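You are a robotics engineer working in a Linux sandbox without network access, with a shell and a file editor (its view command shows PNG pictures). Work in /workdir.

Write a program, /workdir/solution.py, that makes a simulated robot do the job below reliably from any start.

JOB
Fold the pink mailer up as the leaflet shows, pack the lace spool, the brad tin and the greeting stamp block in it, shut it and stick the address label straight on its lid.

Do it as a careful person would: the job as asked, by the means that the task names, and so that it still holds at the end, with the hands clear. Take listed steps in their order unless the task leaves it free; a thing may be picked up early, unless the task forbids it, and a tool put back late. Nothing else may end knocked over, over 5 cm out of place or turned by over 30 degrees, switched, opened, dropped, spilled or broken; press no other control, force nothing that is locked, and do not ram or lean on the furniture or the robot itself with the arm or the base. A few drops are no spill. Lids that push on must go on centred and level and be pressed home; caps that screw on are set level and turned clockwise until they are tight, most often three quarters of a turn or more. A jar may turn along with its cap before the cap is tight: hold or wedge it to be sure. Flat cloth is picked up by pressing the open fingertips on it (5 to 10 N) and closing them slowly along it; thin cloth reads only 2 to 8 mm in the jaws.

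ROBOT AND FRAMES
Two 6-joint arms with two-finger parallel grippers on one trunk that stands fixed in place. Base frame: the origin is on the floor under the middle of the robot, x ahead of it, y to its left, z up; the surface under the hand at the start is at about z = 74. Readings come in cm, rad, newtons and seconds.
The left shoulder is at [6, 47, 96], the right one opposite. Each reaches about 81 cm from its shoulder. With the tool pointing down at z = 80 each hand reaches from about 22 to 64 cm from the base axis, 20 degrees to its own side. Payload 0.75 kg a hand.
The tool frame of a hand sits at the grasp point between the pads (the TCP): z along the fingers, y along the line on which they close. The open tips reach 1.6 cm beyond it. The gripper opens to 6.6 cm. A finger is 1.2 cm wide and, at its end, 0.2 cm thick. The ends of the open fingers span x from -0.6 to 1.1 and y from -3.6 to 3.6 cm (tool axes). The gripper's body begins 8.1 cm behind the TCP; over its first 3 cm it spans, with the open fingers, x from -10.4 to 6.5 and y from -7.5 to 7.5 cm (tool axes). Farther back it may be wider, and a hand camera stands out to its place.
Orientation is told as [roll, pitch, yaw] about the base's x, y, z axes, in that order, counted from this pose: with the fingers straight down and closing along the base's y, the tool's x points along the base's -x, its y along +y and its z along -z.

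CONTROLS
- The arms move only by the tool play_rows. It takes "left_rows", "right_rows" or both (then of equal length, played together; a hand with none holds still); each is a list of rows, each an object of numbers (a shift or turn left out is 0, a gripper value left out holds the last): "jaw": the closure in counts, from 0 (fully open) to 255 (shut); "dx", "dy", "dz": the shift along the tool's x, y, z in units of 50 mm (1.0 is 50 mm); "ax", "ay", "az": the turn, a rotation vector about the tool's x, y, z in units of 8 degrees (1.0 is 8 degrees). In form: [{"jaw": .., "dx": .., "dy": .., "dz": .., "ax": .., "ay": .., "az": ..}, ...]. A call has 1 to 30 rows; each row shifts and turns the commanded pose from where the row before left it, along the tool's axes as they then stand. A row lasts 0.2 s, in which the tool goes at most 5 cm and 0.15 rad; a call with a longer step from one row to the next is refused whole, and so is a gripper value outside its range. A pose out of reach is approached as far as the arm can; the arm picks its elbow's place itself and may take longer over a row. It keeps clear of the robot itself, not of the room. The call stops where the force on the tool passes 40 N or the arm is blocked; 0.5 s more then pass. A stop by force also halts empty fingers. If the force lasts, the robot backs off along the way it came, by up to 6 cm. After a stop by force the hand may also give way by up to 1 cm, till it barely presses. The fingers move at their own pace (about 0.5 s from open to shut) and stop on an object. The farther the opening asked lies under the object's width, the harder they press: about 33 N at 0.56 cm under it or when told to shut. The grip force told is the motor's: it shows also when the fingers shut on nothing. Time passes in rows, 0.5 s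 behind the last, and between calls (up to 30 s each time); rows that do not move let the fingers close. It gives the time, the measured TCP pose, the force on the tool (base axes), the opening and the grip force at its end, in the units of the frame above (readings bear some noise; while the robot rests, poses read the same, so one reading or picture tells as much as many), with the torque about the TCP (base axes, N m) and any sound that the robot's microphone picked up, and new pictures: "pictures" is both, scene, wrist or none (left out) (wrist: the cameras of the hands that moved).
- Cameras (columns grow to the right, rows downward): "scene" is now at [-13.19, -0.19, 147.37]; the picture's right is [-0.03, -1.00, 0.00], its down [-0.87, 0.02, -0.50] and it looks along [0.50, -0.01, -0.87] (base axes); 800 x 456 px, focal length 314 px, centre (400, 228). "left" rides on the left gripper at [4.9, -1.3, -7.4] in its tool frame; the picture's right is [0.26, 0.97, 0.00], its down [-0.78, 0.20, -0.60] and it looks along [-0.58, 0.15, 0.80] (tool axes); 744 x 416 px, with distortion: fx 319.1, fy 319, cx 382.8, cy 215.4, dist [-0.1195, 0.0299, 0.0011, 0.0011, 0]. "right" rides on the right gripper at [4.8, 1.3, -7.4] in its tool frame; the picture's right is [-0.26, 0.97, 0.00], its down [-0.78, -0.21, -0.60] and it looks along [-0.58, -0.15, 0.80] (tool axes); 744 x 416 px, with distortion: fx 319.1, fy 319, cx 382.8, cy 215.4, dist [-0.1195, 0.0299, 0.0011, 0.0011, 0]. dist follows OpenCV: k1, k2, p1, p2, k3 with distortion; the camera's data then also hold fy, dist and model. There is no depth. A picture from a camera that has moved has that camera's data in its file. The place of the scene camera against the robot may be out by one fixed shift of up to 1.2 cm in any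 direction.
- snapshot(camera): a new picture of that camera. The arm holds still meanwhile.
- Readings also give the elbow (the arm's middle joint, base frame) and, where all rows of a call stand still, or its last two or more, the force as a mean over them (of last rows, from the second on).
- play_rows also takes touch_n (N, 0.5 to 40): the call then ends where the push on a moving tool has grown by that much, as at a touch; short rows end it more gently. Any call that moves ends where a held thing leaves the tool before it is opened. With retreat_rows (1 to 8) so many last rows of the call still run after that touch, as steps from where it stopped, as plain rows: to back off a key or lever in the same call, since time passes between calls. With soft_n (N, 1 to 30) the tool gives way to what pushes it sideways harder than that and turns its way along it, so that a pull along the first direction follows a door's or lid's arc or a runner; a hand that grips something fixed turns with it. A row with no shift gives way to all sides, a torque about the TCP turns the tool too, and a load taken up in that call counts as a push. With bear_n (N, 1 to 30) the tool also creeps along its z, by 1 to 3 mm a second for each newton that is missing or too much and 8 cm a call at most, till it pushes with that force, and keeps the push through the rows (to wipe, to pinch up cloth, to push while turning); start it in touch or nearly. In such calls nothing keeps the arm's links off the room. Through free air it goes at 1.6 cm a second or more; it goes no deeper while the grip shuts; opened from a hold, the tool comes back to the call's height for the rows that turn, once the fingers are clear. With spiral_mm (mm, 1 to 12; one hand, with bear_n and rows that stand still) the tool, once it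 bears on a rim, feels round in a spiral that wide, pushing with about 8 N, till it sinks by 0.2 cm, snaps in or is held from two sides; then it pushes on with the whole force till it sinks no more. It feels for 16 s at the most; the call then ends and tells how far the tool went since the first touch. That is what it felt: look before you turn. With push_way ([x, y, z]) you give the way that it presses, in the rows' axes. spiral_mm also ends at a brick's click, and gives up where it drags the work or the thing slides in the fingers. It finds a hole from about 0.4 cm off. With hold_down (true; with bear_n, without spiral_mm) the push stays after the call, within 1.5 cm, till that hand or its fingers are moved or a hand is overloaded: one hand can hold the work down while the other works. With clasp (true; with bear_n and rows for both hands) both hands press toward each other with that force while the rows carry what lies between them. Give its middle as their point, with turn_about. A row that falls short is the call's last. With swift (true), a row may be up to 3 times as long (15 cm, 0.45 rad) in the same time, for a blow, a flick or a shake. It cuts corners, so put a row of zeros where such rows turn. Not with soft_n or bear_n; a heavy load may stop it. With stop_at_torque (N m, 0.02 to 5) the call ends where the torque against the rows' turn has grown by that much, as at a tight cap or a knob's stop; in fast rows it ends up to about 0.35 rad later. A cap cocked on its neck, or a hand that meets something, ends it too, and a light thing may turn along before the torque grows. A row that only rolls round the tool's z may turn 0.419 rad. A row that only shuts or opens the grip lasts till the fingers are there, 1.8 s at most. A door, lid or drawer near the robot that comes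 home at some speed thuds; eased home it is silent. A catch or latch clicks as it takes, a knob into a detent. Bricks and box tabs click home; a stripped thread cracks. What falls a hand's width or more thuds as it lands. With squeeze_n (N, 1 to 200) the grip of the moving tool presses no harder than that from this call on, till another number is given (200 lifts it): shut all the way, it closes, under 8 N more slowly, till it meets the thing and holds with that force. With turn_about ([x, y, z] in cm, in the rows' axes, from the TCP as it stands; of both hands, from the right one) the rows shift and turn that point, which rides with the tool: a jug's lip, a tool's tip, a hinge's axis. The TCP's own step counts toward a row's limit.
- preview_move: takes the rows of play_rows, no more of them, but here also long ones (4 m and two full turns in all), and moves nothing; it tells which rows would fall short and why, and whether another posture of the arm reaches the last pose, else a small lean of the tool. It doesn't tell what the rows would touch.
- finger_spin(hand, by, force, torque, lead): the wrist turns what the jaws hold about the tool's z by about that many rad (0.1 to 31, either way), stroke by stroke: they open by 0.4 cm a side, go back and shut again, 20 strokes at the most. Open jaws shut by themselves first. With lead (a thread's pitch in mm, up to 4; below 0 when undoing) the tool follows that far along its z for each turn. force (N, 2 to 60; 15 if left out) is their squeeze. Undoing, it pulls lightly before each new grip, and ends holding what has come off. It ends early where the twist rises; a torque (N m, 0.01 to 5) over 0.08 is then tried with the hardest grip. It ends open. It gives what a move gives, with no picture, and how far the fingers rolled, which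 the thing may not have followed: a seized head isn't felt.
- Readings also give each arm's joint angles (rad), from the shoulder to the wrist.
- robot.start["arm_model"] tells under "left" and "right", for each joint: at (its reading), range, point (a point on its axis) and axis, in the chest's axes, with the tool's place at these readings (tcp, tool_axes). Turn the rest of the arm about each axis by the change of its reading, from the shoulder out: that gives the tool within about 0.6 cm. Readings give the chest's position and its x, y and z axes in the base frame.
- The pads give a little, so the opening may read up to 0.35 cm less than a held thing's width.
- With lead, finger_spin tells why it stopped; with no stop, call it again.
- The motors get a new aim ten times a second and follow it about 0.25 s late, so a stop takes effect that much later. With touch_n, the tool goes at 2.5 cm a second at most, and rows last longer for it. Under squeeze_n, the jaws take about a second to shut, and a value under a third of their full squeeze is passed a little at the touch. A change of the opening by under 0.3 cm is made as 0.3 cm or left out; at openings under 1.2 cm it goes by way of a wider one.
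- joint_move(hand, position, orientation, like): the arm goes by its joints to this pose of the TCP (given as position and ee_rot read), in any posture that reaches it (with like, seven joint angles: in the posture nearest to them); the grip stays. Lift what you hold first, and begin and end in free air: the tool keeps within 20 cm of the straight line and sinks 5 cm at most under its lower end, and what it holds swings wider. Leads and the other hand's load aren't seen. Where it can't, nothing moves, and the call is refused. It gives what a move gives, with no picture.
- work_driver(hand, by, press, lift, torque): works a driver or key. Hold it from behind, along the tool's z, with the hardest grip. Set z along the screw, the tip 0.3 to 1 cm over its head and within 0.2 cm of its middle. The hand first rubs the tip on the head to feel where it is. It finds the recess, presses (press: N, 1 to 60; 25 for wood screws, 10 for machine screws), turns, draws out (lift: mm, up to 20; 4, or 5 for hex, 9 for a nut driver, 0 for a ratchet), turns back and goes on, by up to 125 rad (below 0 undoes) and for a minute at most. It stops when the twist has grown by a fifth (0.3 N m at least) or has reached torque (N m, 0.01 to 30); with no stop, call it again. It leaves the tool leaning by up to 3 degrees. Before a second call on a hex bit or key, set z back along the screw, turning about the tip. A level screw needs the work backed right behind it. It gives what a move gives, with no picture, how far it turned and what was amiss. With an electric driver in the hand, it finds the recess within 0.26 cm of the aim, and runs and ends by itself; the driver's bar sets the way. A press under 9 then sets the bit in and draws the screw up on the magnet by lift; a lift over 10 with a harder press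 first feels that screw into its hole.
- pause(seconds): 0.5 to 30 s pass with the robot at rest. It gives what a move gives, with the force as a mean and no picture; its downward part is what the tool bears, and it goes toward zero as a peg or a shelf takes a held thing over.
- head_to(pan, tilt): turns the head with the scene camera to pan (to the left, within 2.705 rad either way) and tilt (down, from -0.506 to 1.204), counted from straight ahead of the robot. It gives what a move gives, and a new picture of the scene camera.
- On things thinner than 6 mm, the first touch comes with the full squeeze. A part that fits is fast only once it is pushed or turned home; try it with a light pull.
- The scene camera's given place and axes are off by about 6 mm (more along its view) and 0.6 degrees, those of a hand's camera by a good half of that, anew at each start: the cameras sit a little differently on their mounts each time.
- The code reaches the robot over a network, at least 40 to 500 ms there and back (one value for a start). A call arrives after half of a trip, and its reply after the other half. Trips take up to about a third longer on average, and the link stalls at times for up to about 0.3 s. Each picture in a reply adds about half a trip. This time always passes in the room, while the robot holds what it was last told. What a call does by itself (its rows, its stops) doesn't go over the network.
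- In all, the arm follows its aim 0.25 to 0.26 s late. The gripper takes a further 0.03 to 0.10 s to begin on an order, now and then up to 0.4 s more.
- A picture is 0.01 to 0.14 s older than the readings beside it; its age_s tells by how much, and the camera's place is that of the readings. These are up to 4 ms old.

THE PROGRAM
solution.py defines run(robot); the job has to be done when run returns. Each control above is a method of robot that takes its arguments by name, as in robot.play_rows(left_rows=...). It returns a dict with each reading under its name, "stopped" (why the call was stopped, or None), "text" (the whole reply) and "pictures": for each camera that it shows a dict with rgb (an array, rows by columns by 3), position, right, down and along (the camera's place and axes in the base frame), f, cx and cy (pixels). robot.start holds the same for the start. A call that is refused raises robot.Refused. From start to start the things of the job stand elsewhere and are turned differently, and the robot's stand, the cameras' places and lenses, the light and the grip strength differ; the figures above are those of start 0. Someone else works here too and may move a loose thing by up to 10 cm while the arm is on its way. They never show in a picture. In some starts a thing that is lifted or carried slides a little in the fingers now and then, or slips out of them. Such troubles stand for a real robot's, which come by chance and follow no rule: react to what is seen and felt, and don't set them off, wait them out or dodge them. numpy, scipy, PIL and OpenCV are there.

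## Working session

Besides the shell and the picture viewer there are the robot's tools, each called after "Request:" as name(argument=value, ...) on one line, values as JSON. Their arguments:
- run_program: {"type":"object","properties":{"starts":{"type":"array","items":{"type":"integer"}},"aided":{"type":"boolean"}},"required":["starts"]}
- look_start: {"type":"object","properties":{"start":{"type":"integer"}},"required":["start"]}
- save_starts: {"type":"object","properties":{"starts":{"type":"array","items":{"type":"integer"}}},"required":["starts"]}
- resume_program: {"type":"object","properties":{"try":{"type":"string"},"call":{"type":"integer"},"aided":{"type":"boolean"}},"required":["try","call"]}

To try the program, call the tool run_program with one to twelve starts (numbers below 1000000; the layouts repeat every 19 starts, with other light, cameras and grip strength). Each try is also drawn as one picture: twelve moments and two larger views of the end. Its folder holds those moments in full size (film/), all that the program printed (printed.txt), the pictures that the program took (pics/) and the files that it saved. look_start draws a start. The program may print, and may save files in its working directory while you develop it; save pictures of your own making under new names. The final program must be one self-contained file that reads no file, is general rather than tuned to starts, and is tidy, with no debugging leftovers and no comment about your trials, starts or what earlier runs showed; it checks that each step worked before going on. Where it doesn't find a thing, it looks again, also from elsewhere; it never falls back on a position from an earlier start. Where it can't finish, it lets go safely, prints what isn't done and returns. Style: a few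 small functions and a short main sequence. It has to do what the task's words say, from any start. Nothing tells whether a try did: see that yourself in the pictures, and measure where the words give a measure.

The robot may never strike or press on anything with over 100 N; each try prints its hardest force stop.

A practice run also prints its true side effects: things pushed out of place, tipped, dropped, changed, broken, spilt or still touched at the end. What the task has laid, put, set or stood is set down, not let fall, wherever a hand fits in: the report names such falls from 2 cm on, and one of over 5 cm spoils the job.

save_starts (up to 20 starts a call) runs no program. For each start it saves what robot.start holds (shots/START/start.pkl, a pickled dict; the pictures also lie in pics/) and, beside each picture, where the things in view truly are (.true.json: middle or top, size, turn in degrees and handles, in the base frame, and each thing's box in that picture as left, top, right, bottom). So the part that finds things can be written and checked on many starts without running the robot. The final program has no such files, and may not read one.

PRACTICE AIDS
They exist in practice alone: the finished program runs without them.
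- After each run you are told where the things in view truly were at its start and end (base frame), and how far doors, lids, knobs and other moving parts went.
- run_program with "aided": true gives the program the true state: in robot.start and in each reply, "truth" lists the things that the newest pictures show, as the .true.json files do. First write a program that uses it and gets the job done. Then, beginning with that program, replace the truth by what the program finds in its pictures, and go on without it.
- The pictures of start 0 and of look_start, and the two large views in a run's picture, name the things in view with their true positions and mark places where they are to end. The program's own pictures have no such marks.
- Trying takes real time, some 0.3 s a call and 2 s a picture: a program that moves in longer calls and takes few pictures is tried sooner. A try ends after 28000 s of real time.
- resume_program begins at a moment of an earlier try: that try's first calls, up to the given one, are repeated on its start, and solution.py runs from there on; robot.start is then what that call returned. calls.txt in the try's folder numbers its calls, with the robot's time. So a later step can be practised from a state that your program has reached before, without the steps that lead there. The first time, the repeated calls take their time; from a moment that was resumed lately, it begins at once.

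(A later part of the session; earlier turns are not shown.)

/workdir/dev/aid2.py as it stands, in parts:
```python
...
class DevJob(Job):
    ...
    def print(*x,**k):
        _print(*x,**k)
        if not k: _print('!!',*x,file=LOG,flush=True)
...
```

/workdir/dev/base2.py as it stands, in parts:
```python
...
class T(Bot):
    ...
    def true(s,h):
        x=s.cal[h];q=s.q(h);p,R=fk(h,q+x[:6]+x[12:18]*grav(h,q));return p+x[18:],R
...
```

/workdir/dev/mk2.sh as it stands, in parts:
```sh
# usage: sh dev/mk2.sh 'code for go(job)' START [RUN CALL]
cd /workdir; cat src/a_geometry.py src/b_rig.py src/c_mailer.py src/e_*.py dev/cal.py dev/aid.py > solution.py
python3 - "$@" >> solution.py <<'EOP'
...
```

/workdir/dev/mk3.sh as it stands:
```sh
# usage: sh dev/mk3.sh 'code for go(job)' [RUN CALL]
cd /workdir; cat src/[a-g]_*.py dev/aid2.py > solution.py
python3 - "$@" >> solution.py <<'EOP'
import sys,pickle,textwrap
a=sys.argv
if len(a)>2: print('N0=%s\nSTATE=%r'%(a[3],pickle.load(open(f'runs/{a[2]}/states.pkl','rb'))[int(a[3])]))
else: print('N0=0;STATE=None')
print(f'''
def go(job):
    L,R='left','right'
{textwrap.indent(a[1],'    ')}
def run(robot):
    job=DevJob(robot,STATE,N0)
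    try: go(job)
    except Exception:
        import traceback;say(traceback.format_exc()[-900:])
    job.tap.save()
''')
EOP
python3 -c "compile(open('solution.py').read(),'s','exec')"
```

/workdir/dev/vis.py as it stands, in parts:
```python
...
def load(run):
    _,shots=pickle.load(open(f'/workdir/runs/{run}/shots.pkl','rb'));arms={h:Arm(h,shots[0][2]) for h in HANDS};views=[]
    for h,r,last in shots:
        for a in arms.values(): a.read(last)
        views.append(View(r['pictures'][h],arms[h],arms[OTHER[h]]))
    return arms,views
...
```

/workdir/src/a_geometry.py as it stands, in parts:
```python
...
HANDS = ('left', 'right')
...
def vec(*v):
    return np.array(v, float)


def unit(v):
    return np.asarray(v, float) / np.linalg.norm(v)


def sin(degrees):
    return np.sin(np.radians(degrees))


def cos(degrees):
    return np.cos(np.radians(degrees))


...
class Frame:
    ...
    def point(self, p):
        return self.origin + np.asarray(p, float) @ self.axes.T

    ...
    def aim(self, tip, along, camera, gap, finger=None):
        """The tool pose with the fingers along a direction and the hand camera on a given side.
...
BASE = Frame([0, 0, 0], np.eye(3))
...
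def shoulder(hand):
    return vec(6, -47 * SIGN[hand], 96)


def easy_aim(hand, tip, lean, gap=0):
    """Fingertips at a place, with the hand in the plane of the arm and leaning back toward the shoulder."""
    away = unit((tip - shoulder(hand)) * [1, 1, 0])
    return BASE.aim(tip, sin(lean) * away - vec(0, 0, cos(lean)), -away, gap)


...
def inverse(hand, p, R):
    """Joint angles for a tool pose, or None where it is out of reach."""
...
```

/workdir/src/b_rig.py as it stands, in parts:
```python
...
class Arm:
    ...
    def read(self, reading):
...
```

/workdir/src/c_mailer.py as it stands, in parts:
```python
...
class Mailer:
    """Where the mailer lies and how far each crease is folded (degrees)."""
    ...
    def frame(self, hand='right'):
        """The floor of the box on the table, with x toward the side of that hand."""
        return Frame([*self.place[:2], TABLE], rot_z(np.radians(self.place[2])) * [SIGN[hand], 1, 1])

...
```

```bash
cd /workdir && cat src/e_fold.py src/e_pack.py
```

```text
# ---------------------------------------------------------------- folding

def slide(job, goal):
    """Slides the flat blank over the table to goal (x, y, yaw) under the fingertips of both hands."""
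    def at(hand, place, z):
        return easy_aim(hand, Mailer(*place).frame(hand).point((11, 9, z)), 25)
    start = job.box.place
    for hand in HANDS:
        job.travel(hand, at(hand, start, 5))
    job.watch(HANDS)
    job.rig.both({hand: [at(hand, start, -.9)] for hand in HANDS}, step=.7)
    job.rig.both({hand: [at(hand, start + (goal - start) * t, -.9) for t in np.linspace(.2, 1, 5)] for hand in HANDS})
    for _ in range(3):
        lag = {hand: (at(hand, goal, 0).p - arm.true_pose()[0])[:2] for hand, arm in job.rig.arms.items()}
        if max(np.hypot(*v) for v in lag.values()) < .6:
            break
        job.rig.both({hand: [shifted(arm.aim, *lag[hand])] for hand, arm in job.rig.arms.items()}, step=.7)
    job.rig.both({hand: [at(hand, goal, -.9), at(hand, goal, 2.5)] for hand in HANDS})


def pin(job, hand, u=7., y=2.8, lean=35, force=(0, 0, -16)):
    """Pins the blank to the table with the fingertips."""
    side = job.box.frame(hand)
    over, touch = (side.aim(tip, down(x=-lean), (-1, 0, 0), 0) for tip in ((u, max(y, -2.5), 2.5), (u, y, .4)))
    job.approach(hand, over)
    job.rig.move(hand, touch, pushing(hand, touch, side.axes @ force), step=.7)
    return touch


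def unpin(job, hand):
    """Takes the load off the fingertips where they stand and lifts them."""
    here = Aim(*job.rig.arms[hand].true_pose(), job.rig.arms[hand].aim.gap)
    job.rig.move(hand, here, shifted(here, z=1), shifted(here, *vec(0, 0, 1) - 5 * here.R[:, 2]), step=1)


def drawn_back(aim, distance):
    return shifted(aim, *-distance * aim.R[:, 2])


def let_go(job, hand, gap=None, rise=3.):
    """Opens the fingers, if asked, and draws them back along their length."""
    if gap is not None:
        job.rig.grip(hand, gap)
    job.rig.move(hand, drawn_back(job.rig.arms[hand].aim, rise))


def hook(job, hand, pivot, out, camera, tilt=(0, 0), gap=OPEN):
    """Gives aims for the outer fingertip of a hand, by its distance from a crease and its height."""
    side, out = job.box.frame(hand), vec(*out, 0)

    def at(distance, z, lean=5):
        return side.aim(vec(*pivot, z) + distance * out, down(*(tilt - lean * out[:2])), camera, gap, finger=out)
    return at, side.axes @ -out


def pry(job, hand, crease, length, angle=55, force=7, pinned=None):
    """Lifts the edge of a flat panel with the friction of a fingertip, far enough for it to stay off the table."""
    at, inward = hook(job, hand, *crease)
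    arm = job.rig.arms[hand]

    def astray(aim):
        p, R = arm.true_pose()
        tip = vec(.25, -np.sign(aim.R[:, 1] @ inward) * OPEN / 2, 1.6)
        return p + R @ tip - aim.p - aim.R @ tip
    job.travel(hand, at(length + 1, 2))
    job.rig.move(hand, at(length + 1, -.5), step=.7)
    table = astray(at(length + 1, 0))[2]
    job.rig.move(hand, at(length + 1, table - .2), pushing(hand, at(length - .4, table - .2), 6 * inward), step=.4)
    edge = astray(at(length, 0))
    arc = [pushing(hand, shifted(at(length * cos(a), length * sin(a)), *edge),
                   force * vec(*inward[:2] * cos(a), -sin(a)) + .3 * force * vec(*inward[:2] * sin(a), cos(a)) * min(1, a / 15))
           for a in range(0, angle + 1, 3)]
    if pinned:
        job.rig.both({hand: arc[:1], OTHER[hand]: [pushing(OTHER[hand], pinned, vec(0, 0, -20) - .5 * force * inward)]}, step=.5)
    job.rig.move(hand, *arc, step=.6)
    paths = {hand: [at(length + 1.5, length * sin(angle))]}
    if pinned:
        job.rig.both({**paths, OTHER[hand]: [pushing(OTHER[hand], pinned, vec(0, 0, -16))]})
    else:
        job.rig.move(hand, *paths[hand])


def fold_flat(job, hand, crease, length, angle, force, last=170, dwell=3, roll=.2):
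    """Goes under an edge that stands at some angle and folds the panel right over; it springs back to about upright."""
    at, inward = hook(job, hand, *crease)
    radius = .72 * length

    def behind(a):
        if a < 90:
            return at(length * cos(a), max(.7, length * sin(a) + radius - length))
        return at(radius * cos(a), .4 + (radius - .4) * sin(a), 5 + roll * (a - 90))

    def against(a):
        return pushing(hand, behind(a), force * vec(*inward[:2] * sin(a), cos(a)))
    job.travel(hand, shifted(behind(angle), *-1.5 * inward))
    job.rig.move(hand, behind(angle), *map(against, np.linspace(angle + 10, last - 20, 10)), step=.8)
    job.rig.move(hand, against(last - 10), against(last), step=.15)
    job.rig.wait(dwell)
    job.rig.move(hand, *map(behind, range(last - 15, 89, -15)), at(1.5, radius), at(2.5, length + 2))


def sweep_front_ear(job, hand, last=120, dwell=3):
    """Sweeps a front ear round its upright crease, far enough for it to spring back to nearly square."""
    side = job.box.frame(hand)

    def at(angle, z=3.8, radius=3.7):
        return side.aim((EAR_X - .8 + radius * cos(angle), radius * sin(angle) - HALF_DEPTH, z), down(x=-20), (0, -1, 0), 0)

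    def against(angle):
        return pushing(hand, at(angle), side.axes @ vec(-3.5 * sin(angle), 3.5 * cos(angle), 0))
    first = job.box.angles[hand + ' front ear'] - 50
    job.travel(hand, at(first))
    job.rig.move(hand, *map(against, np.linspace(first + 25, last, 14)), step=.8)
    job.rig.wait(dwell)
    job.rig.move(hand, *map(at, np.linspace(last - 20, 50, 4)), at(50, z=8))


def ear_grip(job, hand, wall, slant, gap=0):
    """The aim for fingers that hold a back ear at some slant, with the back wall at an angle."""
    ear = job.box.panel(hand + ' back ear', hand, {'back wall': wall, hand + ' back ear': 90})
    return ear.aim((EAR_X + 3.2, 9.2, 0), (-cos(slant), -sin(slant), 0), (-sin(slant), cos(slant), 0), gap)


def swing_back_wall(job, hand, slant, first, last, lift=0, bear=0):
    """Turns the back wall by its ear from one angle to another, with forces along the way and downward."""
    def aim(a):
        force = job.box.frame().axes @ vec(0, -lift * sin(a + 42), lift * cos(a + 42) - bear)
        return pushing(hand, ear_grip(job, hand, a, slant), force)
    job.rig.move(hand, *map(aim, np.linspace(first, last, 10)), step=.8)


def raise_back_wall(job, hand):
    """Brings the back wall upright in two strokes and goes on holding it by its ear, pressed onto the table."""
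    other = OTHER[hand]
    pin(job, other, u=2, y=1, lean=25, force=(0, 0, -19))
    job.look()
    angle = job.box.angles['back wall']
    job.expect('back wall', 30, 15)
    if angle < 20:
        job.travel(hand, ear_grip(job, hand, angle, 20, 3.5))
        job.rig.grip(hand, 0)
        swing_back_wall(job, hand, 20, angle, 63, lift=4)
        job.rig.wait(5)
        swing_back_wall(job, hand, 20, 58, 30)
        let_go(job, hand, 2.5, rise=5)
        job.park(hand)
        job.look()
        angle = job.box.angles['back wall']
        require(angle > 15, 'the back wall has not come up')
    job.travel(hand, drawn_back(ear_grip(job, hand, angle, 52, 3), 5))
    job.rig.move(hand, ear_grip(job, hand, angle, 52, 3))
    job.rig.grip(hand, 0)
    swing_back_wall(job, hand, 52, angle, 55, bear=5)
    unpin(job, other)
    job.park(other)
    swing_back_wall(job, hand, 52, 55, 78, bear=12)
    swing_back_wall(job, hand, 52, 79, 87, bear=4)
    job.expect('back wall', 85, 20)


def turned(aim, point, axis, degrees):
    spin = turn(axis * np.radians(degrees))
    return Aim(point + spin @ (aim.p - point), spin @ aim.R, aim.gap)


def trim_back_wall(job, hand):
    """Holds the back wall just short of upright, where the sides clear both the lid and the ears."""
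    for _ in range(5):
        job.look()
        miss, floor = 88 - job.box.angles['back wall'], job.box.frame()
        if abs(miss) < 1:
            return
        job.rig.move(hand, turned(job.rig.arms[hand].aim, floor.point((0, HALF_DEPTH, 0)), floor.axes[:, 0], miss), step=.3)
    raise Failed('the back wall does not stay upright')


def tipped(job, hand, aim, angle):
    """An aim of the hand that holds the box, with the box tipped over its edge on that hand's side."""
    side = job.box.frame(hand)
    return turned(aim, side.point((HALF_WIDTH, 0, 0)), SIGN[hand] * side.axes[:, 1], angle)


def square_front_wall(job, hand):
    """Pushes the front wall in till its ears rest on the floor."""
    side = job.box.frame(hand)
    behind, against = (side.aim((3.5, y, 5), down(x=-20, y=15), (-1, 0, 0), 0) for y in (-8.5, -6.15))
    job.travel(hand, behind)
    job.rig.move(hand, pushing(hand, against, side.axes @ vec(0, 3, 0)), behind, step=.5)


def raise_side(job, hand):
    """Gets a finger behind the edge of a side, which the other hand lifts by tipping the box, and bends the side up."""
    side, holder = job.box.frame(hand), OTHER[hand]
    level = job.rig.arms[holder].aim

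    def at(angle, tip, out=0., z=0.):
        edge = vec(2 * HALF_WIDTH * cos(tip) - HALF_WIDTH + SIDE * cos(angle), -1.5,
                   2 * HALF_WIDTH * sin(tip) + SIDE * sin(angle))
        return side.aim(edge + (out, 0, z - 2.5), down(x=-22), (1, 0, 0), 0)
    job.travel(hand, at(15, 15, 1.8, 5))
    job.rig.move(holder, *(tipped(job, holder, level, tip) for tip in (5, 10, 16)), step=.6)
    job.rig.move(hand, at(15, 15, 1.3, -2))
    job.rig.move(hand, at(25, 15, .1), at(35, 15), at(42, 15), step=.6)
    tips = np.linspace(14, 0, 10)
    job.rig.play({hand: [at(52 - 2 / 3 * tip, tip) for tip in tips],
                  holder: [tipped(job, holder, level, 1.07 * tip) for tip in tips]})
    job.rig.move(hand, *(at(angle, 0) for angle in range(55, 96, 5)), step=1)
    job.rig.move(hand, *(at(angle, 0) for angle in range(85, 40, -10)), at(45, 0, 2))


def roll_side(job, hand):
    """Pushes a side upright, rolls its inner half over the ears and pinches that in till the tabs are in their slots."""
    side = job.box.frame(hand)

    def at(u, z, gap, lean=4, force=(0, 0, 0)):
        aim = side.aim((u, -.5, z), down(x=-lean, y=10), (0, 1, 0), gap, finger=(-1, 0, 0))
        return pushing(hand, aim, side.axes @ force)

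    def rising(a, out=0.):
        return at(HALF_WIDTH + SIDE * cos(a) + .9 + out, SIDE * sin(a) - 2.8, OPEN, force=(-2, 0, 0))

    def rolling(a):
        radius = np.interp(a, (0, 85, 160), (3.9, 3.4, 5.5))
        u, z = 9 - radius * sin(a) + .45 * min(0, cos(a)), 6.4 + radius * cos(a)
        gap = min(np.interp(a, (110, 135), (11.3, 9.6)) - u, OPEN)
        return at(u, z, gap, np.interp(a, (120, 160), (4, 0)), vec(-cos(min(a, 90)), 0, -1.1 * sin(min(a, 90))) * 19 / radius)
    first = job.box.angles[hand + ' outer wall'] - 5
    job.travel(hand, rising(first, 1.5))
    job.rig.move(hand, *map(rising, np.linspace(first + 6, 90, 7)), step=1)
    job.rig.move(hand, *map(rolling, range(5, 96, 10)), step=.8)
    job.rig.move(hand, *map(rolling, range(100, 161, 5)), step=.5)
    clicks = job.rig.clicks
    for _ in range(4):
        job.rig.move(hand, at(8.3, 1.2, 1.4, lean=0), at(8.9, 1.2, 0, lean=0), step=.2)
        job.rig.move(hand, at(8.9, 1.4, 0, 0, (0, 0, -26)), step=.3)
        if job.rig.clicks > clicks:
            job.rig.move(hand, at(8.9, 1.4, 0, 0), step=.5)
        job.rig.grip(hand, 2)
        job.rig.move(hand, at(8, 1.4, 2, lean=0), step=.5)
        if job.rig.clicks > clicks:
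            break
    top = side.aim((8.8, -1.5, 6.7), down(y=5), (0, 1, 0), 0)
    job.rig.move(hand, at(7.5, 8, 3, lean=0), shifted(top, z=1.3))
    job.rig.move(hand, top, pushing(hand, top, vec(0, 0, -14)), top, shifted(top, z=2), step=.4)
    return job.rig.clicks > clicks


def side_grip(box, hand, gap=0):
    return box.frame(hand).aim((EAR_X, -2.6, 3), down(), (0, 1, 0), gap)


def hold_side(job, hand):
    """Takes the box by a finished side."""
    job.approach(hand, side_grip(job.box, hand, 3))
    job.rig.grip(hand, 0)
    job.rig.move(hand, pushing(hand, side_grip(job.box, hand), vec(0, 0, -4)), step=.3)


def carry_box(job, hand, place):
    """Draws the box by the side that a hand holds to a place (x, y, yaw) and lets go."""
    job.rig.move(hand, side_grip(job.box, hand), side_grip(Mailer(*place), hand), step=.8)
    let_go(job, hand, 3, rise=7)


SIDE = INNER_END + .25 - HALF_WIDTH
FRONT_EDGE = (-3.5, -HALF_DEPTH), (0, -1), (1, 0, 0)
FRONT_CREASE = (3.5, -HALF_DEPTH), (0, -1), (-1, 0, 0), (-35, 0)
EAR_EDGE = (EAR_X, 8), (1, 0), (0, -1, 0)
EAR_CREASE = *EAR_EDGE, (-25, 0), 0


# ---------------------------------------------------------------- packing

Item = namedtuple('Item', 'size berth lean')
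ITEMS = {'stamp block': Item((4.4, 2.4, 1.7), (0, -2.1), 5),
         'brad tin': Item((4, 4, 1.7), (3.5, 1.4), 19),
         'lace spool': Item((4.2, 4.2, 1.7), (-3.5, 1.4), 19)}
LABEL_SIZE = 6, 8.5
GRIP_HEIGHT = .45


def clearance(aim, blocks):
    """The distance between a hand and the nearest of some blocks (frame, middle, size)."""
    points = aim.p + np.vstack(hand_parts(aim.gap)) @ aim.R.T
    beyond = [abs(frame.local(points) - middle) - np.divide(size, 2) for frame, middle, size in blocks]
    return min((np.linalg.norm(np.maximum(b, 0), axis=1) + np.minimum(b.max(1), 0)).min() for b in beyond)


def obstacles(job, but):
    """The robot's deck, the open box, the feeder with its label, and the things to be packed."""
    floor, feeder = job.box.frame(), level(job.things['label'])
    return [(BASE, (-2, 0, 78), (40, 200, 10.6)), (floor, (0, 0, 3.3), (19, 11.6, 6.6)), (floor, (0, 6, 15), (28, 2, 17)),
            (feeder, (0, 4.05, -4), (12, 11.8, 8)), (feeder, (0, 0, 0), (*LABEL_SIZE, .4)),
            *((level(job.things[name]), (0, 0, .85), ITEMS[name].size) for name in ITEMS if name != but and name in job.things)]


def item_grip(place, name, gap=0):
    return level(place).aim((0, 0, GRIP_HEIGHT), down(y=ITEMS[name].lean), (0, 1, 0), gap)


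def best_grip(job, hand, name, like=None):
    """The way to take a thing that leaves the hand most room."""
    *place, yaw = job.things[name]
    length, width, _ = ITEMS[name].size
    aims = [item_grip((*place, yaw + spin), name, width + 2) for spin in range(0, 360, 15 if length == width else 180)]
    blocks, arm = obstacles(job, name), job.rig.arms[hand]
    aims = [aim for aim in aims if arm.joints(aim) is not None and arm.joints(shifted(aim, z=11)) is not None]
    require(aims, f'the {name} is out of reach')
    if like:
        return max(aims, key=lambda aim: np.trace(aim.R.T @ like.R))
    return max(aims, key=lambda aim: min(clearance(aim, blocks), 1.5) - .1 * abs(arm.joints(aim)[5]))


def holds(job, hand, name):
    return abs(job.rig.arms[hand].gap - ITEMS[name].size[1] + .15) < .6


def pick(job, hand, name):
    """Looks at a thing once more from just above, takes it by its sides and lifts it."""
    aim = best_grip(job, hand, name)
    job.travel(hand, shifted(aim, z=7)._replace(gap=OPEN))
    if job.glance(hand, name, job.things[name], 2):
        aim = best_grip(job, hand, name, aim)
    job.rig.move(hand, shifted(aim, z=5), aim, free=True)
    job.rig.grip(hand, 0, squeeze=15)
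    require(holds(job, hand, name), f'the fingers missed the {name}')
    job.rig.move(hand, shifted(aim._replace(gap=0), z=11))


def stow(job, hand, name):
    """Sets the thing in the hand down on its place in the box."""
    floor, (_, width, _), berth = job.box.frame(), ITEMS[name].size, ITEMS[name].berth

    def at(x, y, z, gap=0):
        return item_grip((*floor.point((x, y, z)), job.box.place[2]), name, gap)
    gate = SIGN[hand] * 17, -2, 11
    job.travel(hand, at(*gate))
    require(holds(job, hand, name), f'the {name} has slipped from the fingers')
    job.watch()
    job.rig.move(hand, at(*berth, 9), at(*berth, 1.2))
    job.rig.move(hand, at(*berth, .1), step=.3)
    held = holds(job, hand, name)
    job.rig.grip(hand, width + 1)
    job.rig.move(hand, at(*berth, 9, width + 1), at(*gate, width + 1))
    require(held, f'the {name} has slipped from the fingers')
    job.things[name] = vec(*floor.point((*berth, CARD)), job.box.place[2])
```

```bash
cd /workdir && cat src/e_shut.py src/e_tag.py src/f_job.py
```

```text
# ---------------------------------------------------------------- shutting

def twist_tuck(job, hand):
    """Pinches the tuck flap from the side and twists it over."""
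    def at(angle, gap=0, u=5.6):
        return job.box.panel('tuck flap', hand, {'tuck flap': angle}).aim((u, TUCK_Y + 3, 0), (-1, 0, 0), (0, 1, 0), gap)
    first = job.box.angles['tuck flap']
    job.travel(hand, at(first, 4, 13))
    job.rig.move(hand, at(first, 4))
    job.rig.grip(hand, 0)
    job.rig.move(hand, *map(at, np.linspace(first, 110, 12)))
    job.rig.wait(3)
    job.rig.move(hand, *map(at, range(100, 54, -15)))
    let_go(job, hand, 3, rise=9)


def pinch_wing(job, hand):
    """Rolls a wing of the upright lid over with the front finger and pinches it flat; it springs back to just over square."""
    side, lid, name = job.box.frame(hand), job.box.panel('lid', hand), hand + ' lid wing'
    first = job.box.angles[name]

    def at(angle, push=0., out=0.):
        flap = job.box.panel(name, hand, {name: angle})
        tip = flap.point((WING_X + 4.1, 16.6, -.2 - out))
        gap = np.clip(lid.local(tip)[2] + max(0, 120 - angle) / 10, 0, OPEN)
        toward = flap.axes[:, 2] - lid.axes[:, 2] * min(0, cos(angle))
        return pushing(hand, side.aim(side.local(tip), down(x=-58), (1, 0, 0), gap, finger=(0, -1, 0)), push * toward)
    job.travel(hand, at(first, out=1.8))
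    job.rig.move(hand, *(at(angle, 5) for angle in np.linspace(first + 10, 165, 16)), step=.6)
    job.rig.move(hand, at(180)._replace(gap=0))
    job.rig.wait(10)
    job.rig.move(hand, *map(at, range(165, 89, -15)), at(90, out=1.5))


def hold_front(job, hand):
    """Takes the box by its front wall and presses it on the table."""
    def at(gap):
        return job.box.frame(hand).aim((3.9, -HALF_DEPTH, 4.5), down(x=-40), (1, 0, 0), gap)
    job.approach(hand, at(3))
    job.rig.grip(hand, 0)
    job.rig.move(hand, pushing(hand, at(0), vec(0, 0, -12)), step=.3)


def close_lid(job, hand):
    """Takes the corner between lid and tuck flap between the fingers, guides the flap in and presses the lid home."""
    side = job.box.frame(hand)

    def astride(lid, tuck, force=0.):
        lean, reach = max(0, lid - 34), np.interp(lid, (0, 34, 66), (4.3, 5, 4))
        front, back = 180 - tuck - lid + lean, lid - lean
        gap = min(OPEN, reach * (sin(front) + max(0, cos(front)) * np.tan(np.radians(back))) + .3 + max(0, 108 - tuck) / 9)
        flap = job.box.panel('tuck flap', hand, {'lid': lid, 'tuck flap': tuck})
        aim = side.aim(side.local(flap.point((1, TUCK_Y + reach, -.15))), down(x=lid / 6 - 20, y=lean), (1, 0, 0), gap, (0, -1, 0))
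        return pushing(hand, aim, side.axes @ vec(0, lid / 250 * force, -force))

    def on_lid(angle, force):
        tip = side.local(job.box.panel('lid', hand, {'lid': angle}).point((1, TUCK_Y - 3.5, -.15)))
        return pushing(hand, side.aim(tip, down(x=-10, y=90 - angle), (1, 0, 0), OPEN, (0, 1, 0)), vec(0, 0, -force))
    start, first = min(job.box.angles['lid'], 56), job.box.angles['tuck flap']
    job.approach(hand, shifted(astride(start, first), z=1.5))
    job.rig.move(hand, *(astride(start, tuck, (tuck - first) / 8) for tuck in np.linspace(first, 117, 9)), step=.6)
    job.rig.move(hand, *(astride(lid, 121, 10) for lid in np.arange(start + 3, 67, 3)), step=.5)
    job.rig.move(hand, *(on_lid(angle, 7) for angle in range(70, 91, 4)), on_lid(90, 18), step=.4)
    job.rig.wait(5)
    job.rig.move(hand, on_lid(90, 0), shifted(on_lid(90, 0), z=4), step=.5)


# ---------------------------------------------------------------- the label

BITE, PITCH, LID_TOP = 1.3, 40, 6.45


def label_grip(frame, camera, gap=0, y=0, z=0):
    """The aim for fingers that hold the near end of a label by its faces."""
    return frame.aim((0, y + BITE - LABEL_SIZE[1] / 2, z), (0, cos(PITCH), -sin(PITCH)), (camera, 0, 0), gap)


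def label_place(box):
    """Where the leaflet shows the label on the lid."""
    return level((*box.frame().point((2, 0, LID_TOP)), box.place[2]))


def take_label(job, hand):
    """Pinches the end that overhangs the feeder and peels the label off. Tells on which side the hand's camera is."""
    def at(*arguments, **options):
        return label_grip(level(job.things['label']), *arguments, **options)
    arm = job.rig.arms[hand]
    cameras = [side for side in (1, -1) if all(arm.joints(at(side, z=z)) is not None for z in (0, 8))]
    require(cameras, 'the label is out of reach')
    camera = min(cameras, key=lambda side: abs(arm.joints(at(side))[5] + 1))
    job.travel(hand, at(camera, 3, y=-3))
    job.rig.move(hand, at(camera, 3), step=.6)
    job.rig.move(hand, *(at(camera, 3 - 3 * t, z=.8 * t) for t in np.linspace(.2, 1, 5)))
    job.rig.grip(hand, 0)
    job.rig.move(hand, at(camera, y=-1, z=2.5), at(camera, y=-1, z=8), step=.5)
    return camera


def presser(job, x, y, z=0):
    return label_place(job.box).aim((x, y, z), down(x=-25, y=-10), (1, 0, 0), 0)


def press_label(job, hand, x, y):
    touch = presser(job, x, y)
    job.rig.move(hand, shifted(touch, z=1.5), touch, pushing(hand, touch, vec(0, 0, -7)), step=.6)


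def lay_label(job, hand, camera):
    """Sets the far end of the label on the lid, lowers the rest, and lets go while the other hand holds it down."""
    other, free = OTHER[hand], LABEL_SIZE[1] - BITE
    lid = label_place(job.box)

    def at(angle, z=0., back=0., gap=0):
        radius = np.interp(angle, (8, 44), (free - .3, free))
        return label_grip(lid, camera, gap, free - radius * cos(angle) - back, radius * sin(angle) + z)
    job.travel(hand, at(44, z=2))
    job.watch()
    slope = lid.axes @ turn((-np.radians(43), 0, 0))
    seen = spot(job.view(other), 'label', Frame(at(44, z=2).p + 1.6 * slope[:, 1] + (free - 4.25) * slope[:, 1], slope), 2)
    job.note(seen)
    job.travel(other, presser(job, 7, 3, 6))
    job.rig.move(hand, *map(at, range(44, 7, -4)), step=.5)
    press_label(job, other, 0, 2.8)
    job.rig.grip(hand, 1)
    job.rig.move(hand, at(8, .5, 3, 1), step=.5)
    job.rig.move(hand, at(8, 8, 3, 1))
    unpin(job, other)


def rub_label(job, hand):
    """Presses the label on all over."""
    for x, y in ((0, .5), (0, -2.7), (2, -3.2), (-2, -3.2), (-2, 0), (2, 0), (2, 3.2), (-2, 3.2)):
        press_label(job, hand, x, y)
        job.rig.move(hand, presser(job, x, y), presser(job, x, y, 1.5), step=.8)


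# ---------------------------------------------------------------- keeping track

class Job:
    """The robot and what it knows of the things on the table."""

    def __init__(self, robot):
        self.rig, self.place, self.things = Rig(robot), vec(37.3, -5, -90), {}
        self.box, self.unsure = Mailer(*self.place), {}
        self.height, self.parked = 11, set()

    def travel(self, hand, aim):
        self.parked.discard(hand)
        self.rig.travel(hand, aim, self.height)

    def approach(self, hand, aim):
        """Goes to an aim at the mailer; if nothing holds that, it makes sure on the way that it has not been moved."""
        if OTHER[hand] in self.parked:
            self.travel(hand, raised(aim, self.height))
            self.watch()
        self.travel(hand, aim)

    def park(self, *hands):
        """Takes hands aside, to where their cameras have the mailer in view."""
        for hand in hands:
            if hand not in self.parked:
                self.travel(hand, Mailer(*self.place).frame(hand).aim((22, 0, 19), down(x=-20), (1, 0, 0), OPEN))
                self.parked.add(hand)

    def withdraw(self):
        """Lets go of everything and parks both hands."""
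        for hand, arm in self.rig.arms.items():
            if hand not in self.parked:
                self.rig.move(hand, Aim(*arm.true_pose(), arm.aim.gap))
                self.rig.grip(hand, min(OPEN, arm.gap + 1.5))
                self.rig.move(hand, shifted(drawn_back(arm.aim, 3), z=2))
        self.park(*HANDS)

    def view(self, hand):
        picture = self.rig.robot.snapshot(camera=hand)['pictures'][hand]
        return View(picture, self.rig.arms[hand], self.rig.arms[OTHER[hand]])

    def expect(self, name, angle, spread=0):
        """Notes the angle that a crease should have by the next look, and how unsure that is."""
        self.box.angles[name], self.unsure[name] = angle, spread

    def look(self, hands=None):
        """Finds the mailer's place and angles anew, with the cameras of the parked hands."""
        views = [self.view(hand) for hand in hands or sorted(self.parked)]
        spreads = {name: spread for name, spread in self.unsure.items() if spread}
        box = fit_mailer(views, self.box, spreads)
        if agreement(views, box) < .7:
            afar = fit_mailer(views, search_mailer(views, box, 12, range(-32, 33, 8)), spreads)
            box = max(box, afar, key=lambda box: agreement(views, box))
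        require(agreement(views, box) > .45, 'the mailer does not look as it should')
        self.box, self.unsure = box, dict.fromkeys(spreads, 3)
        return box.angles

    def watch(self, hands=None):
        """Makes sure that the mailer is still where it was."""
        known = self.box
        self.look(hands)
        require((abs(self.box.place - known.place) < (.8, .8, 4)).all(), 'the mailer has been moved')
        self.box = known

    def glance(self, hand, name, near, span):
        """Tells whether a hand sees a thing within span cm of a place, and notes where."""
        seen = spot(self.view(hand), name, level((*near[:3], 0)), span)
        if seen is not None:
            self.things[name] = vec(*near[:2] + seen[:2], near[2], seen[2])
        return seen is not None

    def note(self, *what):
        pass


def overlook(x, y):
    """An aim from which the left hand's camera looks down on a place on the table."""
    return BASE.aim((x + 3, y + 4, TABLE + 23), down(x=5, y=-17), (-.4, 1, 0), OPEN)


def find(job, name):
    """Looks for a thing where it was last seen, and then from place to place over the left of the table."""
    places = [(x, y) for y in (29, 39, 18) for x in (41, 31, 50)]
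    if name in job.things:
        places.insert(0, job.things[name][:2])
    elif 'label' in job.things:
        places.insert(0, level(job.things['label']).point((0, -9, 0))[:2])
    for x, y in places:
        job.travel('left', overlook(x, y))
        if job.glance('left', name, vec(x, y, LOOKS[name].bottom), 13):
            return
    raise Failed(f'the {name} is nowhere to be seen')
```

```bash
cd /workdir && cat src/g_steps.py src/h_run.py
```

```text
# ---------------------------------------------------------------- the steps

def survey(job):
    """Finds the blank, calibrates the arms by looking at it from many sides, and finds the label."""
    poses = (((11, 0, 12), (-20, -10), (1, .5, 0)), ((3, 4, 15), (-10, 10), (.4, 1, 0)), ((10, -9, 13), (-20, 20), (1, -1, 0)),
             ((10, -12, 22), (-25, 0), (0, -1, 0)), ((-2, -12, 14), (-10, 20), (-.7, -1, 0)),
             ((6, -4, 17), (-42, 0), (-1, -.3, 0)), ((14, 2, 13), (-35, -15), (0, -1, 0)))
    job.park(*HANDS)
    views = [job.view(hand) for hand in HANDS]
    blank = search_mailer(views, Mailer(*job.place - (7, 0, 0)), 16, range(-180, 180, 8))
    for hand in HANDS:
        for tip, lean, camera in poses:
            job.travel(hand, Mailer(*job.place).frame(hand).aim(tip, down(*lean), camera, OPEN))
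            views.append(job.view(hand))
        job.park(hand)
    job.box = calibrate(list(job.rig.arms.values()), views, blank)
    require(sum(agreement([view], job.box) < .6 for view in views) < 3, 'the views of the blank do not agree')
    find(job, 'label')


def place_blank(job):
    """Slides the blank to where both hands can work on it, clear of the things on either side."""
    job.place[1] = np.clip(job.things['label'][1] - 34, -8, -3)
    for _ in range(4):
        job.park(*HANDS)
        job.look()
        if (abs(job.box.place - job.place) < (.8, 1.2, 3)).all():
            return
        slide(job, job.place)
    raise Failed('the blank does not slide into place')


def repin(job, hand, **where):
    """Parks the other hand, pins the blank at a new place and looks. Gives the angles."""
    job.park(OTHER[hand])
    if hand not in job.parked:
        unpin(job, hand)
    job.look()
    job.pinned = pin(job, hand, **where)
    return job.look()


def fold_front_wall(job):
    name = 'front wall'
    if job.look()[name] < 12:
        repin(job, 'left', u=5, y=2)
        job.expect(name, 25, 15)
        pry(job, 'right', FRONT_EDGE, WALL, 48, 15 + 3 * job.retries, job.pinned)
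    angle = repin(job, 'left', u=2, y=2.2, force=(0, -3, -17))[name]
    require(angle > 12, 'the edge of the front wall has not come up')
    job.expect(name, 95, 30)
    for hand in HANDS:
        job.expect(hand + ' front ear', -35, 25)
    fold_flat(job, 'right', FRONT_CREASE, WALL, angle, 6, 152, 20)
    job.park('right')
    require(job.look()[name] > 75, 'the front wall does not stand')


def fold_front_ear(job, hand):
    name = hand + ' front ear'
    repin(job, OTHER[hand], u=1, y=-3, lean=25, force=(0, 0, -19))
    sweep_front_ear(job, hand)
    job.expect(name, 85, 40)
    job.expect('front wall', 85, 8)
    job.park(hand)
    require(job.look()[name] > 60, f'the {name} has not turned in')


def fold_back_ear(job, hand):
    name = hand + ' back ear'
    if repin(job, OTHER[hand], u=1.5, y=8, lean=25)[name] < 12:
        job.expect(name, 25, 15)
        pry(job, hand, EAR_EDGE, EAR, 55, 7 + 2 * job.retries)
        job.park(hand)
        require(job.look()[name] > 12, f'the edge of the {name} has not come up')
    angle = job.box.angles[name]
    job.expect(name, 87, 30)
    fold_flat(job, hand, EAR_CREASE, EAR, angle, 3, 150, roll=-.1)
    job.park(hand)
    require(job.look()[name] > 60, f'the {name} does not stand')


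def set_front_wall(job):
    repin(job, 'right', u=1.5, y=8, lean=25)
    square_front_wall(job, 'left')
    job.expect('front wall', 90, 6)
    job.park('left')
    unpin(job, 'right')
    job.park('right')
    require(job.look()['front wall'] > 84, 'the front wall leans out')


def fold_side(job, hand, holding):
    """Raises a side and rolls it over the ears, while the other hand holds the box."""
    outer = hand + ' outer wall'
    if job.box.angles[outer] < 25:
        job.expect(outer, 42, 18)
        raise_side(job, hand)
        job.park(hand)
        holding()
        require(job.box.angles[outer] > 25, f'the {hand} side has not come up')
    locked = roll_side(job, hand)
    for part in 'outer wall', 'wall top', 'inner wall':
        job.expect(f'{hand} {part}', 90, 0 if locked else 30)
    require(locked, f'the tabs of the {hand} side have not clicked in')
    for part in 'front ear', 'back ear':
        job.expect(f'{hand} {part}', 90)
    job.expect('front wall', 90)
    job.expect('back wall', 90, 2)
    job.park(hand)
    job.look()


def fold_left_side(job):
    job.height = 15
    job.look()
    raise_back_wall(job, 'right')
    trim_back_wall(job, 'right')
    fold_side(job, 'left', lambda: trim_back_wall(job, 'right'))


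def fold_right_side(job):
    job.look()
    hold_side(job, 'left')
    if 'right' not in job.parked:
        let_go(job, 'right', 2.5, rise=7)
    job.park('right')
    job.look()
    fold_side(job, 'right', job.look)
    job.place = vec(38.5, 0, -90)
    carry_box(job, 'left', job.place)
    job.box.place = job.place.copy()
    job.parked.clear()
    job.park(*HANDS)


def pack(job, name):
    job.height = 13
    for other in ITEMS:
        if other == name or other not in job.things:
            find(job, other)
    job.look()
    pick(job, 'left', name)
    stow(job, 'left', name)


def fold_tuck_flap(job):
    job.height = 15
    job.park(*HANDS)
    job.look()
    hold_front(job, 'left')
    job.look()
    job.height = 22
    twist_tuck(job, 'right')
    job.expect('tuck flap', 55, 25)
    job.park('right')
    require(job.look()['tuck flap'] > 35, 'the tuck flap has not turned over')


def fold_wing(job, hand):
    name, other = hand + ' lid wing', OTHER[hand]
    job.look()
    if other in job.parked:
        hold_front(job, other)
        job.look()
    pinch_wing(job, hand)
    job.expect(name, 102, 40)
    let_go(job, hand, rise=6)
    let_go(job, other, 3, 6)
    job.park(*HANDS)
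    require(job.look()[name] > 88, f'the {name} does not stay turned in')


def shut_lid(job):
    job.look()
    close_lid(job, 'right')
    job.expect('lid', 85, 20)
    job.expect('tuck flap', 85, 20)
    job.park('right')
    angles = job.look()
    require(angles['lid'] > 85, 'the lid does not stay shut')
    job.expect('lid', 90, 3)
    job.expect('tuck flap', 90)


def stick_label(job):
    job.height = 15
    find(job, 'label')
    job.look()
    lay_label(job, 'left', take_label(job, 'left'))
    job.park('left')
    job.look()
    rub_label(job, 'right')
    job.park('right')
    require(job.look()['lid'] > 85, 'the lid does not stay shut')
    seen = spot(job.view('right'), 'label', label_place(job.box), 3)
    job.note(seen)


STEPS = [('finding the blank', survey), ('sliding it into place', place_blank), ('the front wall', fold_front_wall),
         ('the right front ear', fold_front_ear, 'right'), ('the right back ear', fold_back_ear, 'right'),
         ('the left front ear', fold_front_ear, 'left'), ('the left back ear', fold_back_ear, 'left'),
         ('squaring the front wall', set_front_wall), ('the back wall and left side', fold_left_side),
         ('the right side', fold_right_side), *((f'packing the {name}', pack, name) for name in ITEMS),
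         ('the tuck flap', fold_tuck_flap), ('the right wing', fold_wing, 'right'), ('the left wing', fold_wing, 'left'),
         ('shutting the lid', shut_lid), ('the label', stick_label)]


def carry_out(job, task, step, *arguments):
    """Tells whether a step worked within a few tries; after each failure the hands let go."""
    for job.retries in range(4):
        try:
            step(job, *arguments)
            return True
        except (Failed, job.rig.robot.Refused) as trouble:
            print(f'{task}: {trouble}')
            job.withdraw()
    return False


def run(robot):
    job = Job(robot)
    for done, step in enumerate(STEPS):
        if not carry_out(job, *step):
            print('Not done:', ', '.join(task for task, *_ in STEPS[done:]))
            return
    print('The mailer is folded, packed, shut and labelled.')
```

```bash
cd /workdir && ls shots | tr '\n' ' ' && ls shots/0 shots/0/pics && cat > /tmp/reach.py <<'E'
import glob,json,pickle
exec(''.join(open(f).read() for f in sorted(glob.glob('src/[a-g]_*.py'))))
np.set_printoptions(precision=1,suppress=True,linewidth=170)
for s in range(19):
    t=None
    for f in glob.glob(f'shots/{s}/pics/*.true.json'):
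        d=json.load(open(f)); d=d if isinstance(d,list) else d.get('things',d)
        for x in d:
            if x['name']=='pink mailer': t=x
            if x['name']=='address label': lab=x
    place=vec(*t['centre'][:2],t['yaw'])
    out=f'{s} {place} lab{np.round(lab["centre"][:2],1)}'
    for hand in HANDS:
        tip=Mailer(*place).frame(hand).point((11,9,0))
        out+=f' | {hand[0]} {tip[:2]} d{np.hypot(*(tip-shoulder(hand))[:2]):.0f} '+''.join('y' if inverse(hand,*easy_aim(hand,tip+vec(0,0,z),25)[:2]) is not None else 'n' for z in(-1,5,11))
    print(out)
E
python3 /tmp/reach.py
```

```text
0 1 10 11 12 13 14 15 16 17 18 2 3 4 5 6 7 8 9 shots/0:
pics
start.pkl

shots/0/pics:
000_left.json
000_left.png
000_left.true.json
000_right.json
000_right.png
000_right.true.json
000_scene.json
000_scene.png
000_scene.true.json
0 [ 31.5  -7.  -54. ] lab[39.6 29.4] | l [32.3  7.2] d48 yyy | r [ 45.2 -10.6] d54 yyy
1 [  33.2   -6.1 -127. ] lab[41.7 28.2] | l [47.  -2.7] d64 yyy | r [ 33.8 -20.3] d39 nyy
2 [ 28.   -4.6 -65. ] lab[46.7 27.2] | l [31.5  9.2] d46 yyy | r [ 40.8 -10.8] d50 yyy
3 [ 31.2  -2.5 -92. ] lab[41.  34.8] | l [40.6  8.2] d52 yyy | r [ 39.8 -13.8] d47 yyy
4 [ 31.7  -9.6 -78. ] lab[35.6 25.6] | l [38.2  3. ] d55 yyy | r [ 42.8 -18.5] d47 yyy
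5 [  28.7   -3.7 -118. ] lab[42.7 27.6] | l [41.8  1.8] d58 yyy | r [ 31.5 -17.6] d39 nyy
6 [ 27.6  -1.4 -75. ] lab[37.6 29.8] | l [33.4 11.6] d45 yyy | r [39.1 -9.7] d50 yyy
7 [ 27.9  -1.7 -64. ] lab[40.7 33. ] | l [31.2 12.1] d43 yyy | r [40.8 -7.6] d53 yyy
8 [  26.3   -1.1 -110. ] lab[42.  33.5] | l [38.5  6.2] d52 yyy | r [ 31.  -14.5] d41 yyy
9 [  30.3  -11.5 -107. ] lab[49.6 25.8] | l [42.1 -3.6] d62 yyy | r [ 35.7 -24.7] d37 nyy
10 [  29.2    0.9 -130. ] lab[46.5 29.9] | l [43.2  3.5] d57 yyy | r [ 29.  -13.3] d41 yyy
11 [  29.9   -6.8 -101. ] lab[50.9 30.4] | l [40.8  2.3] d57 yyy | r [ 36.6 -19.3] d41 yyy
12 [ 25.   -5.9 -91. ] lab[47.  28.3] | l [34.2  4.9] d51 yyy | r [ 33.8 -17.1] d41 yyy
13 [ 22.6   3.3 -79. ] lab[48.9 29.4] | l [29.3 15.8] d39 nyy | r [33.5 -5.8] d50 yyy
14 [ 30.9  -3.5 -83. ] lab[44.4 29.2] | l [38.5  8.5] d50 yyy | r [ 41.2 -13.3] d49 yyy
15 [  31.2   -8.  -115. ] lab[44.5 28.7] | l [44.  -1.8] d62 yyy | r [ 34.7 -21.8] d38 nyy
16 [ 30.7  -4.6 -79. ] lab[45.7 30.4] | l [37.4  7.9] d50 yyy | r [ 41.6 -13.7] d49 yyy
17 [ 32.9  -7.7 -63. ] lab[40.6 29.8] | l [35.9  6.2] d51 yyy | r [ 45.9 -13.4] d52 yyy
18 [ 26.2  -3.9 -86. ] lab[38.8 29.8] | l [34.4  7.7] d48 yyy | r [ 35.9 -14.2] d44 yyy
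```

```bash
cd /workdir && grep -n easy_aim src/*.py && python3 - <<'E'
import re
p='src/a_geometry.py';s=open(p).read()
s=s.replace('''def easy_aim(hand, tip, lean, gap=0):
    """Fingertips at a place, with the hand in the plane of the arm and leaning back toward the shoulder."""
    away = unit((tip - shoulder(hand)) * [1, 1, 0])
    return BASE.aim(tip, sin(lean) * away - vec(0, 0, cos(lean)), -away, gap)
''','''def easy_aim(hand, tip):
    """Shut fingertips at a place, with the hand in the plane of the arm and leaning back toward the shoulder."""
    away = (tip - shoulder(hand)) * [1, 1, 0]
    lean = np.interp(np.linalg.norm(away), (35, 60), (8, 28))
    return BASE.aim(tip, sin(lean) * unit(away) - vec(0, 0, cos(lean)), -away, 0)
''')
open(p,'w').write(s)
p='src/e_fold.py';s=open(p).read()
s=s.replace("point((11, 9, z)), 25)","point((11, 9, z)))")
open(p,'w').write(s)
p='src/f_job.py';s=open(p).read()
s=s.replace("self.height, self.parked = 11, set()","self.height, self.parked, self.pinned, self.retries = 11, set(), None, 0")
open(p,'w').write(s)
E
sed -i 's/tip+vec(0,0,z),25)/tip+vec(0,0,z))/' /tmp/reach.py; python3 /tmp/reach.py | grep -c n; python3 /tmp/reach.py | grep 'n'; sh dev/mk3.sh 'steps(job)'
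```

```text
src/a_geometry.py:126:def easy_aim(hand, tip, lean, gap=0):
src/e_fold.py:8:        return easy_aim(hand, Mailer(*place).frame(hand).point((11, 9, z)), 25)
0
```

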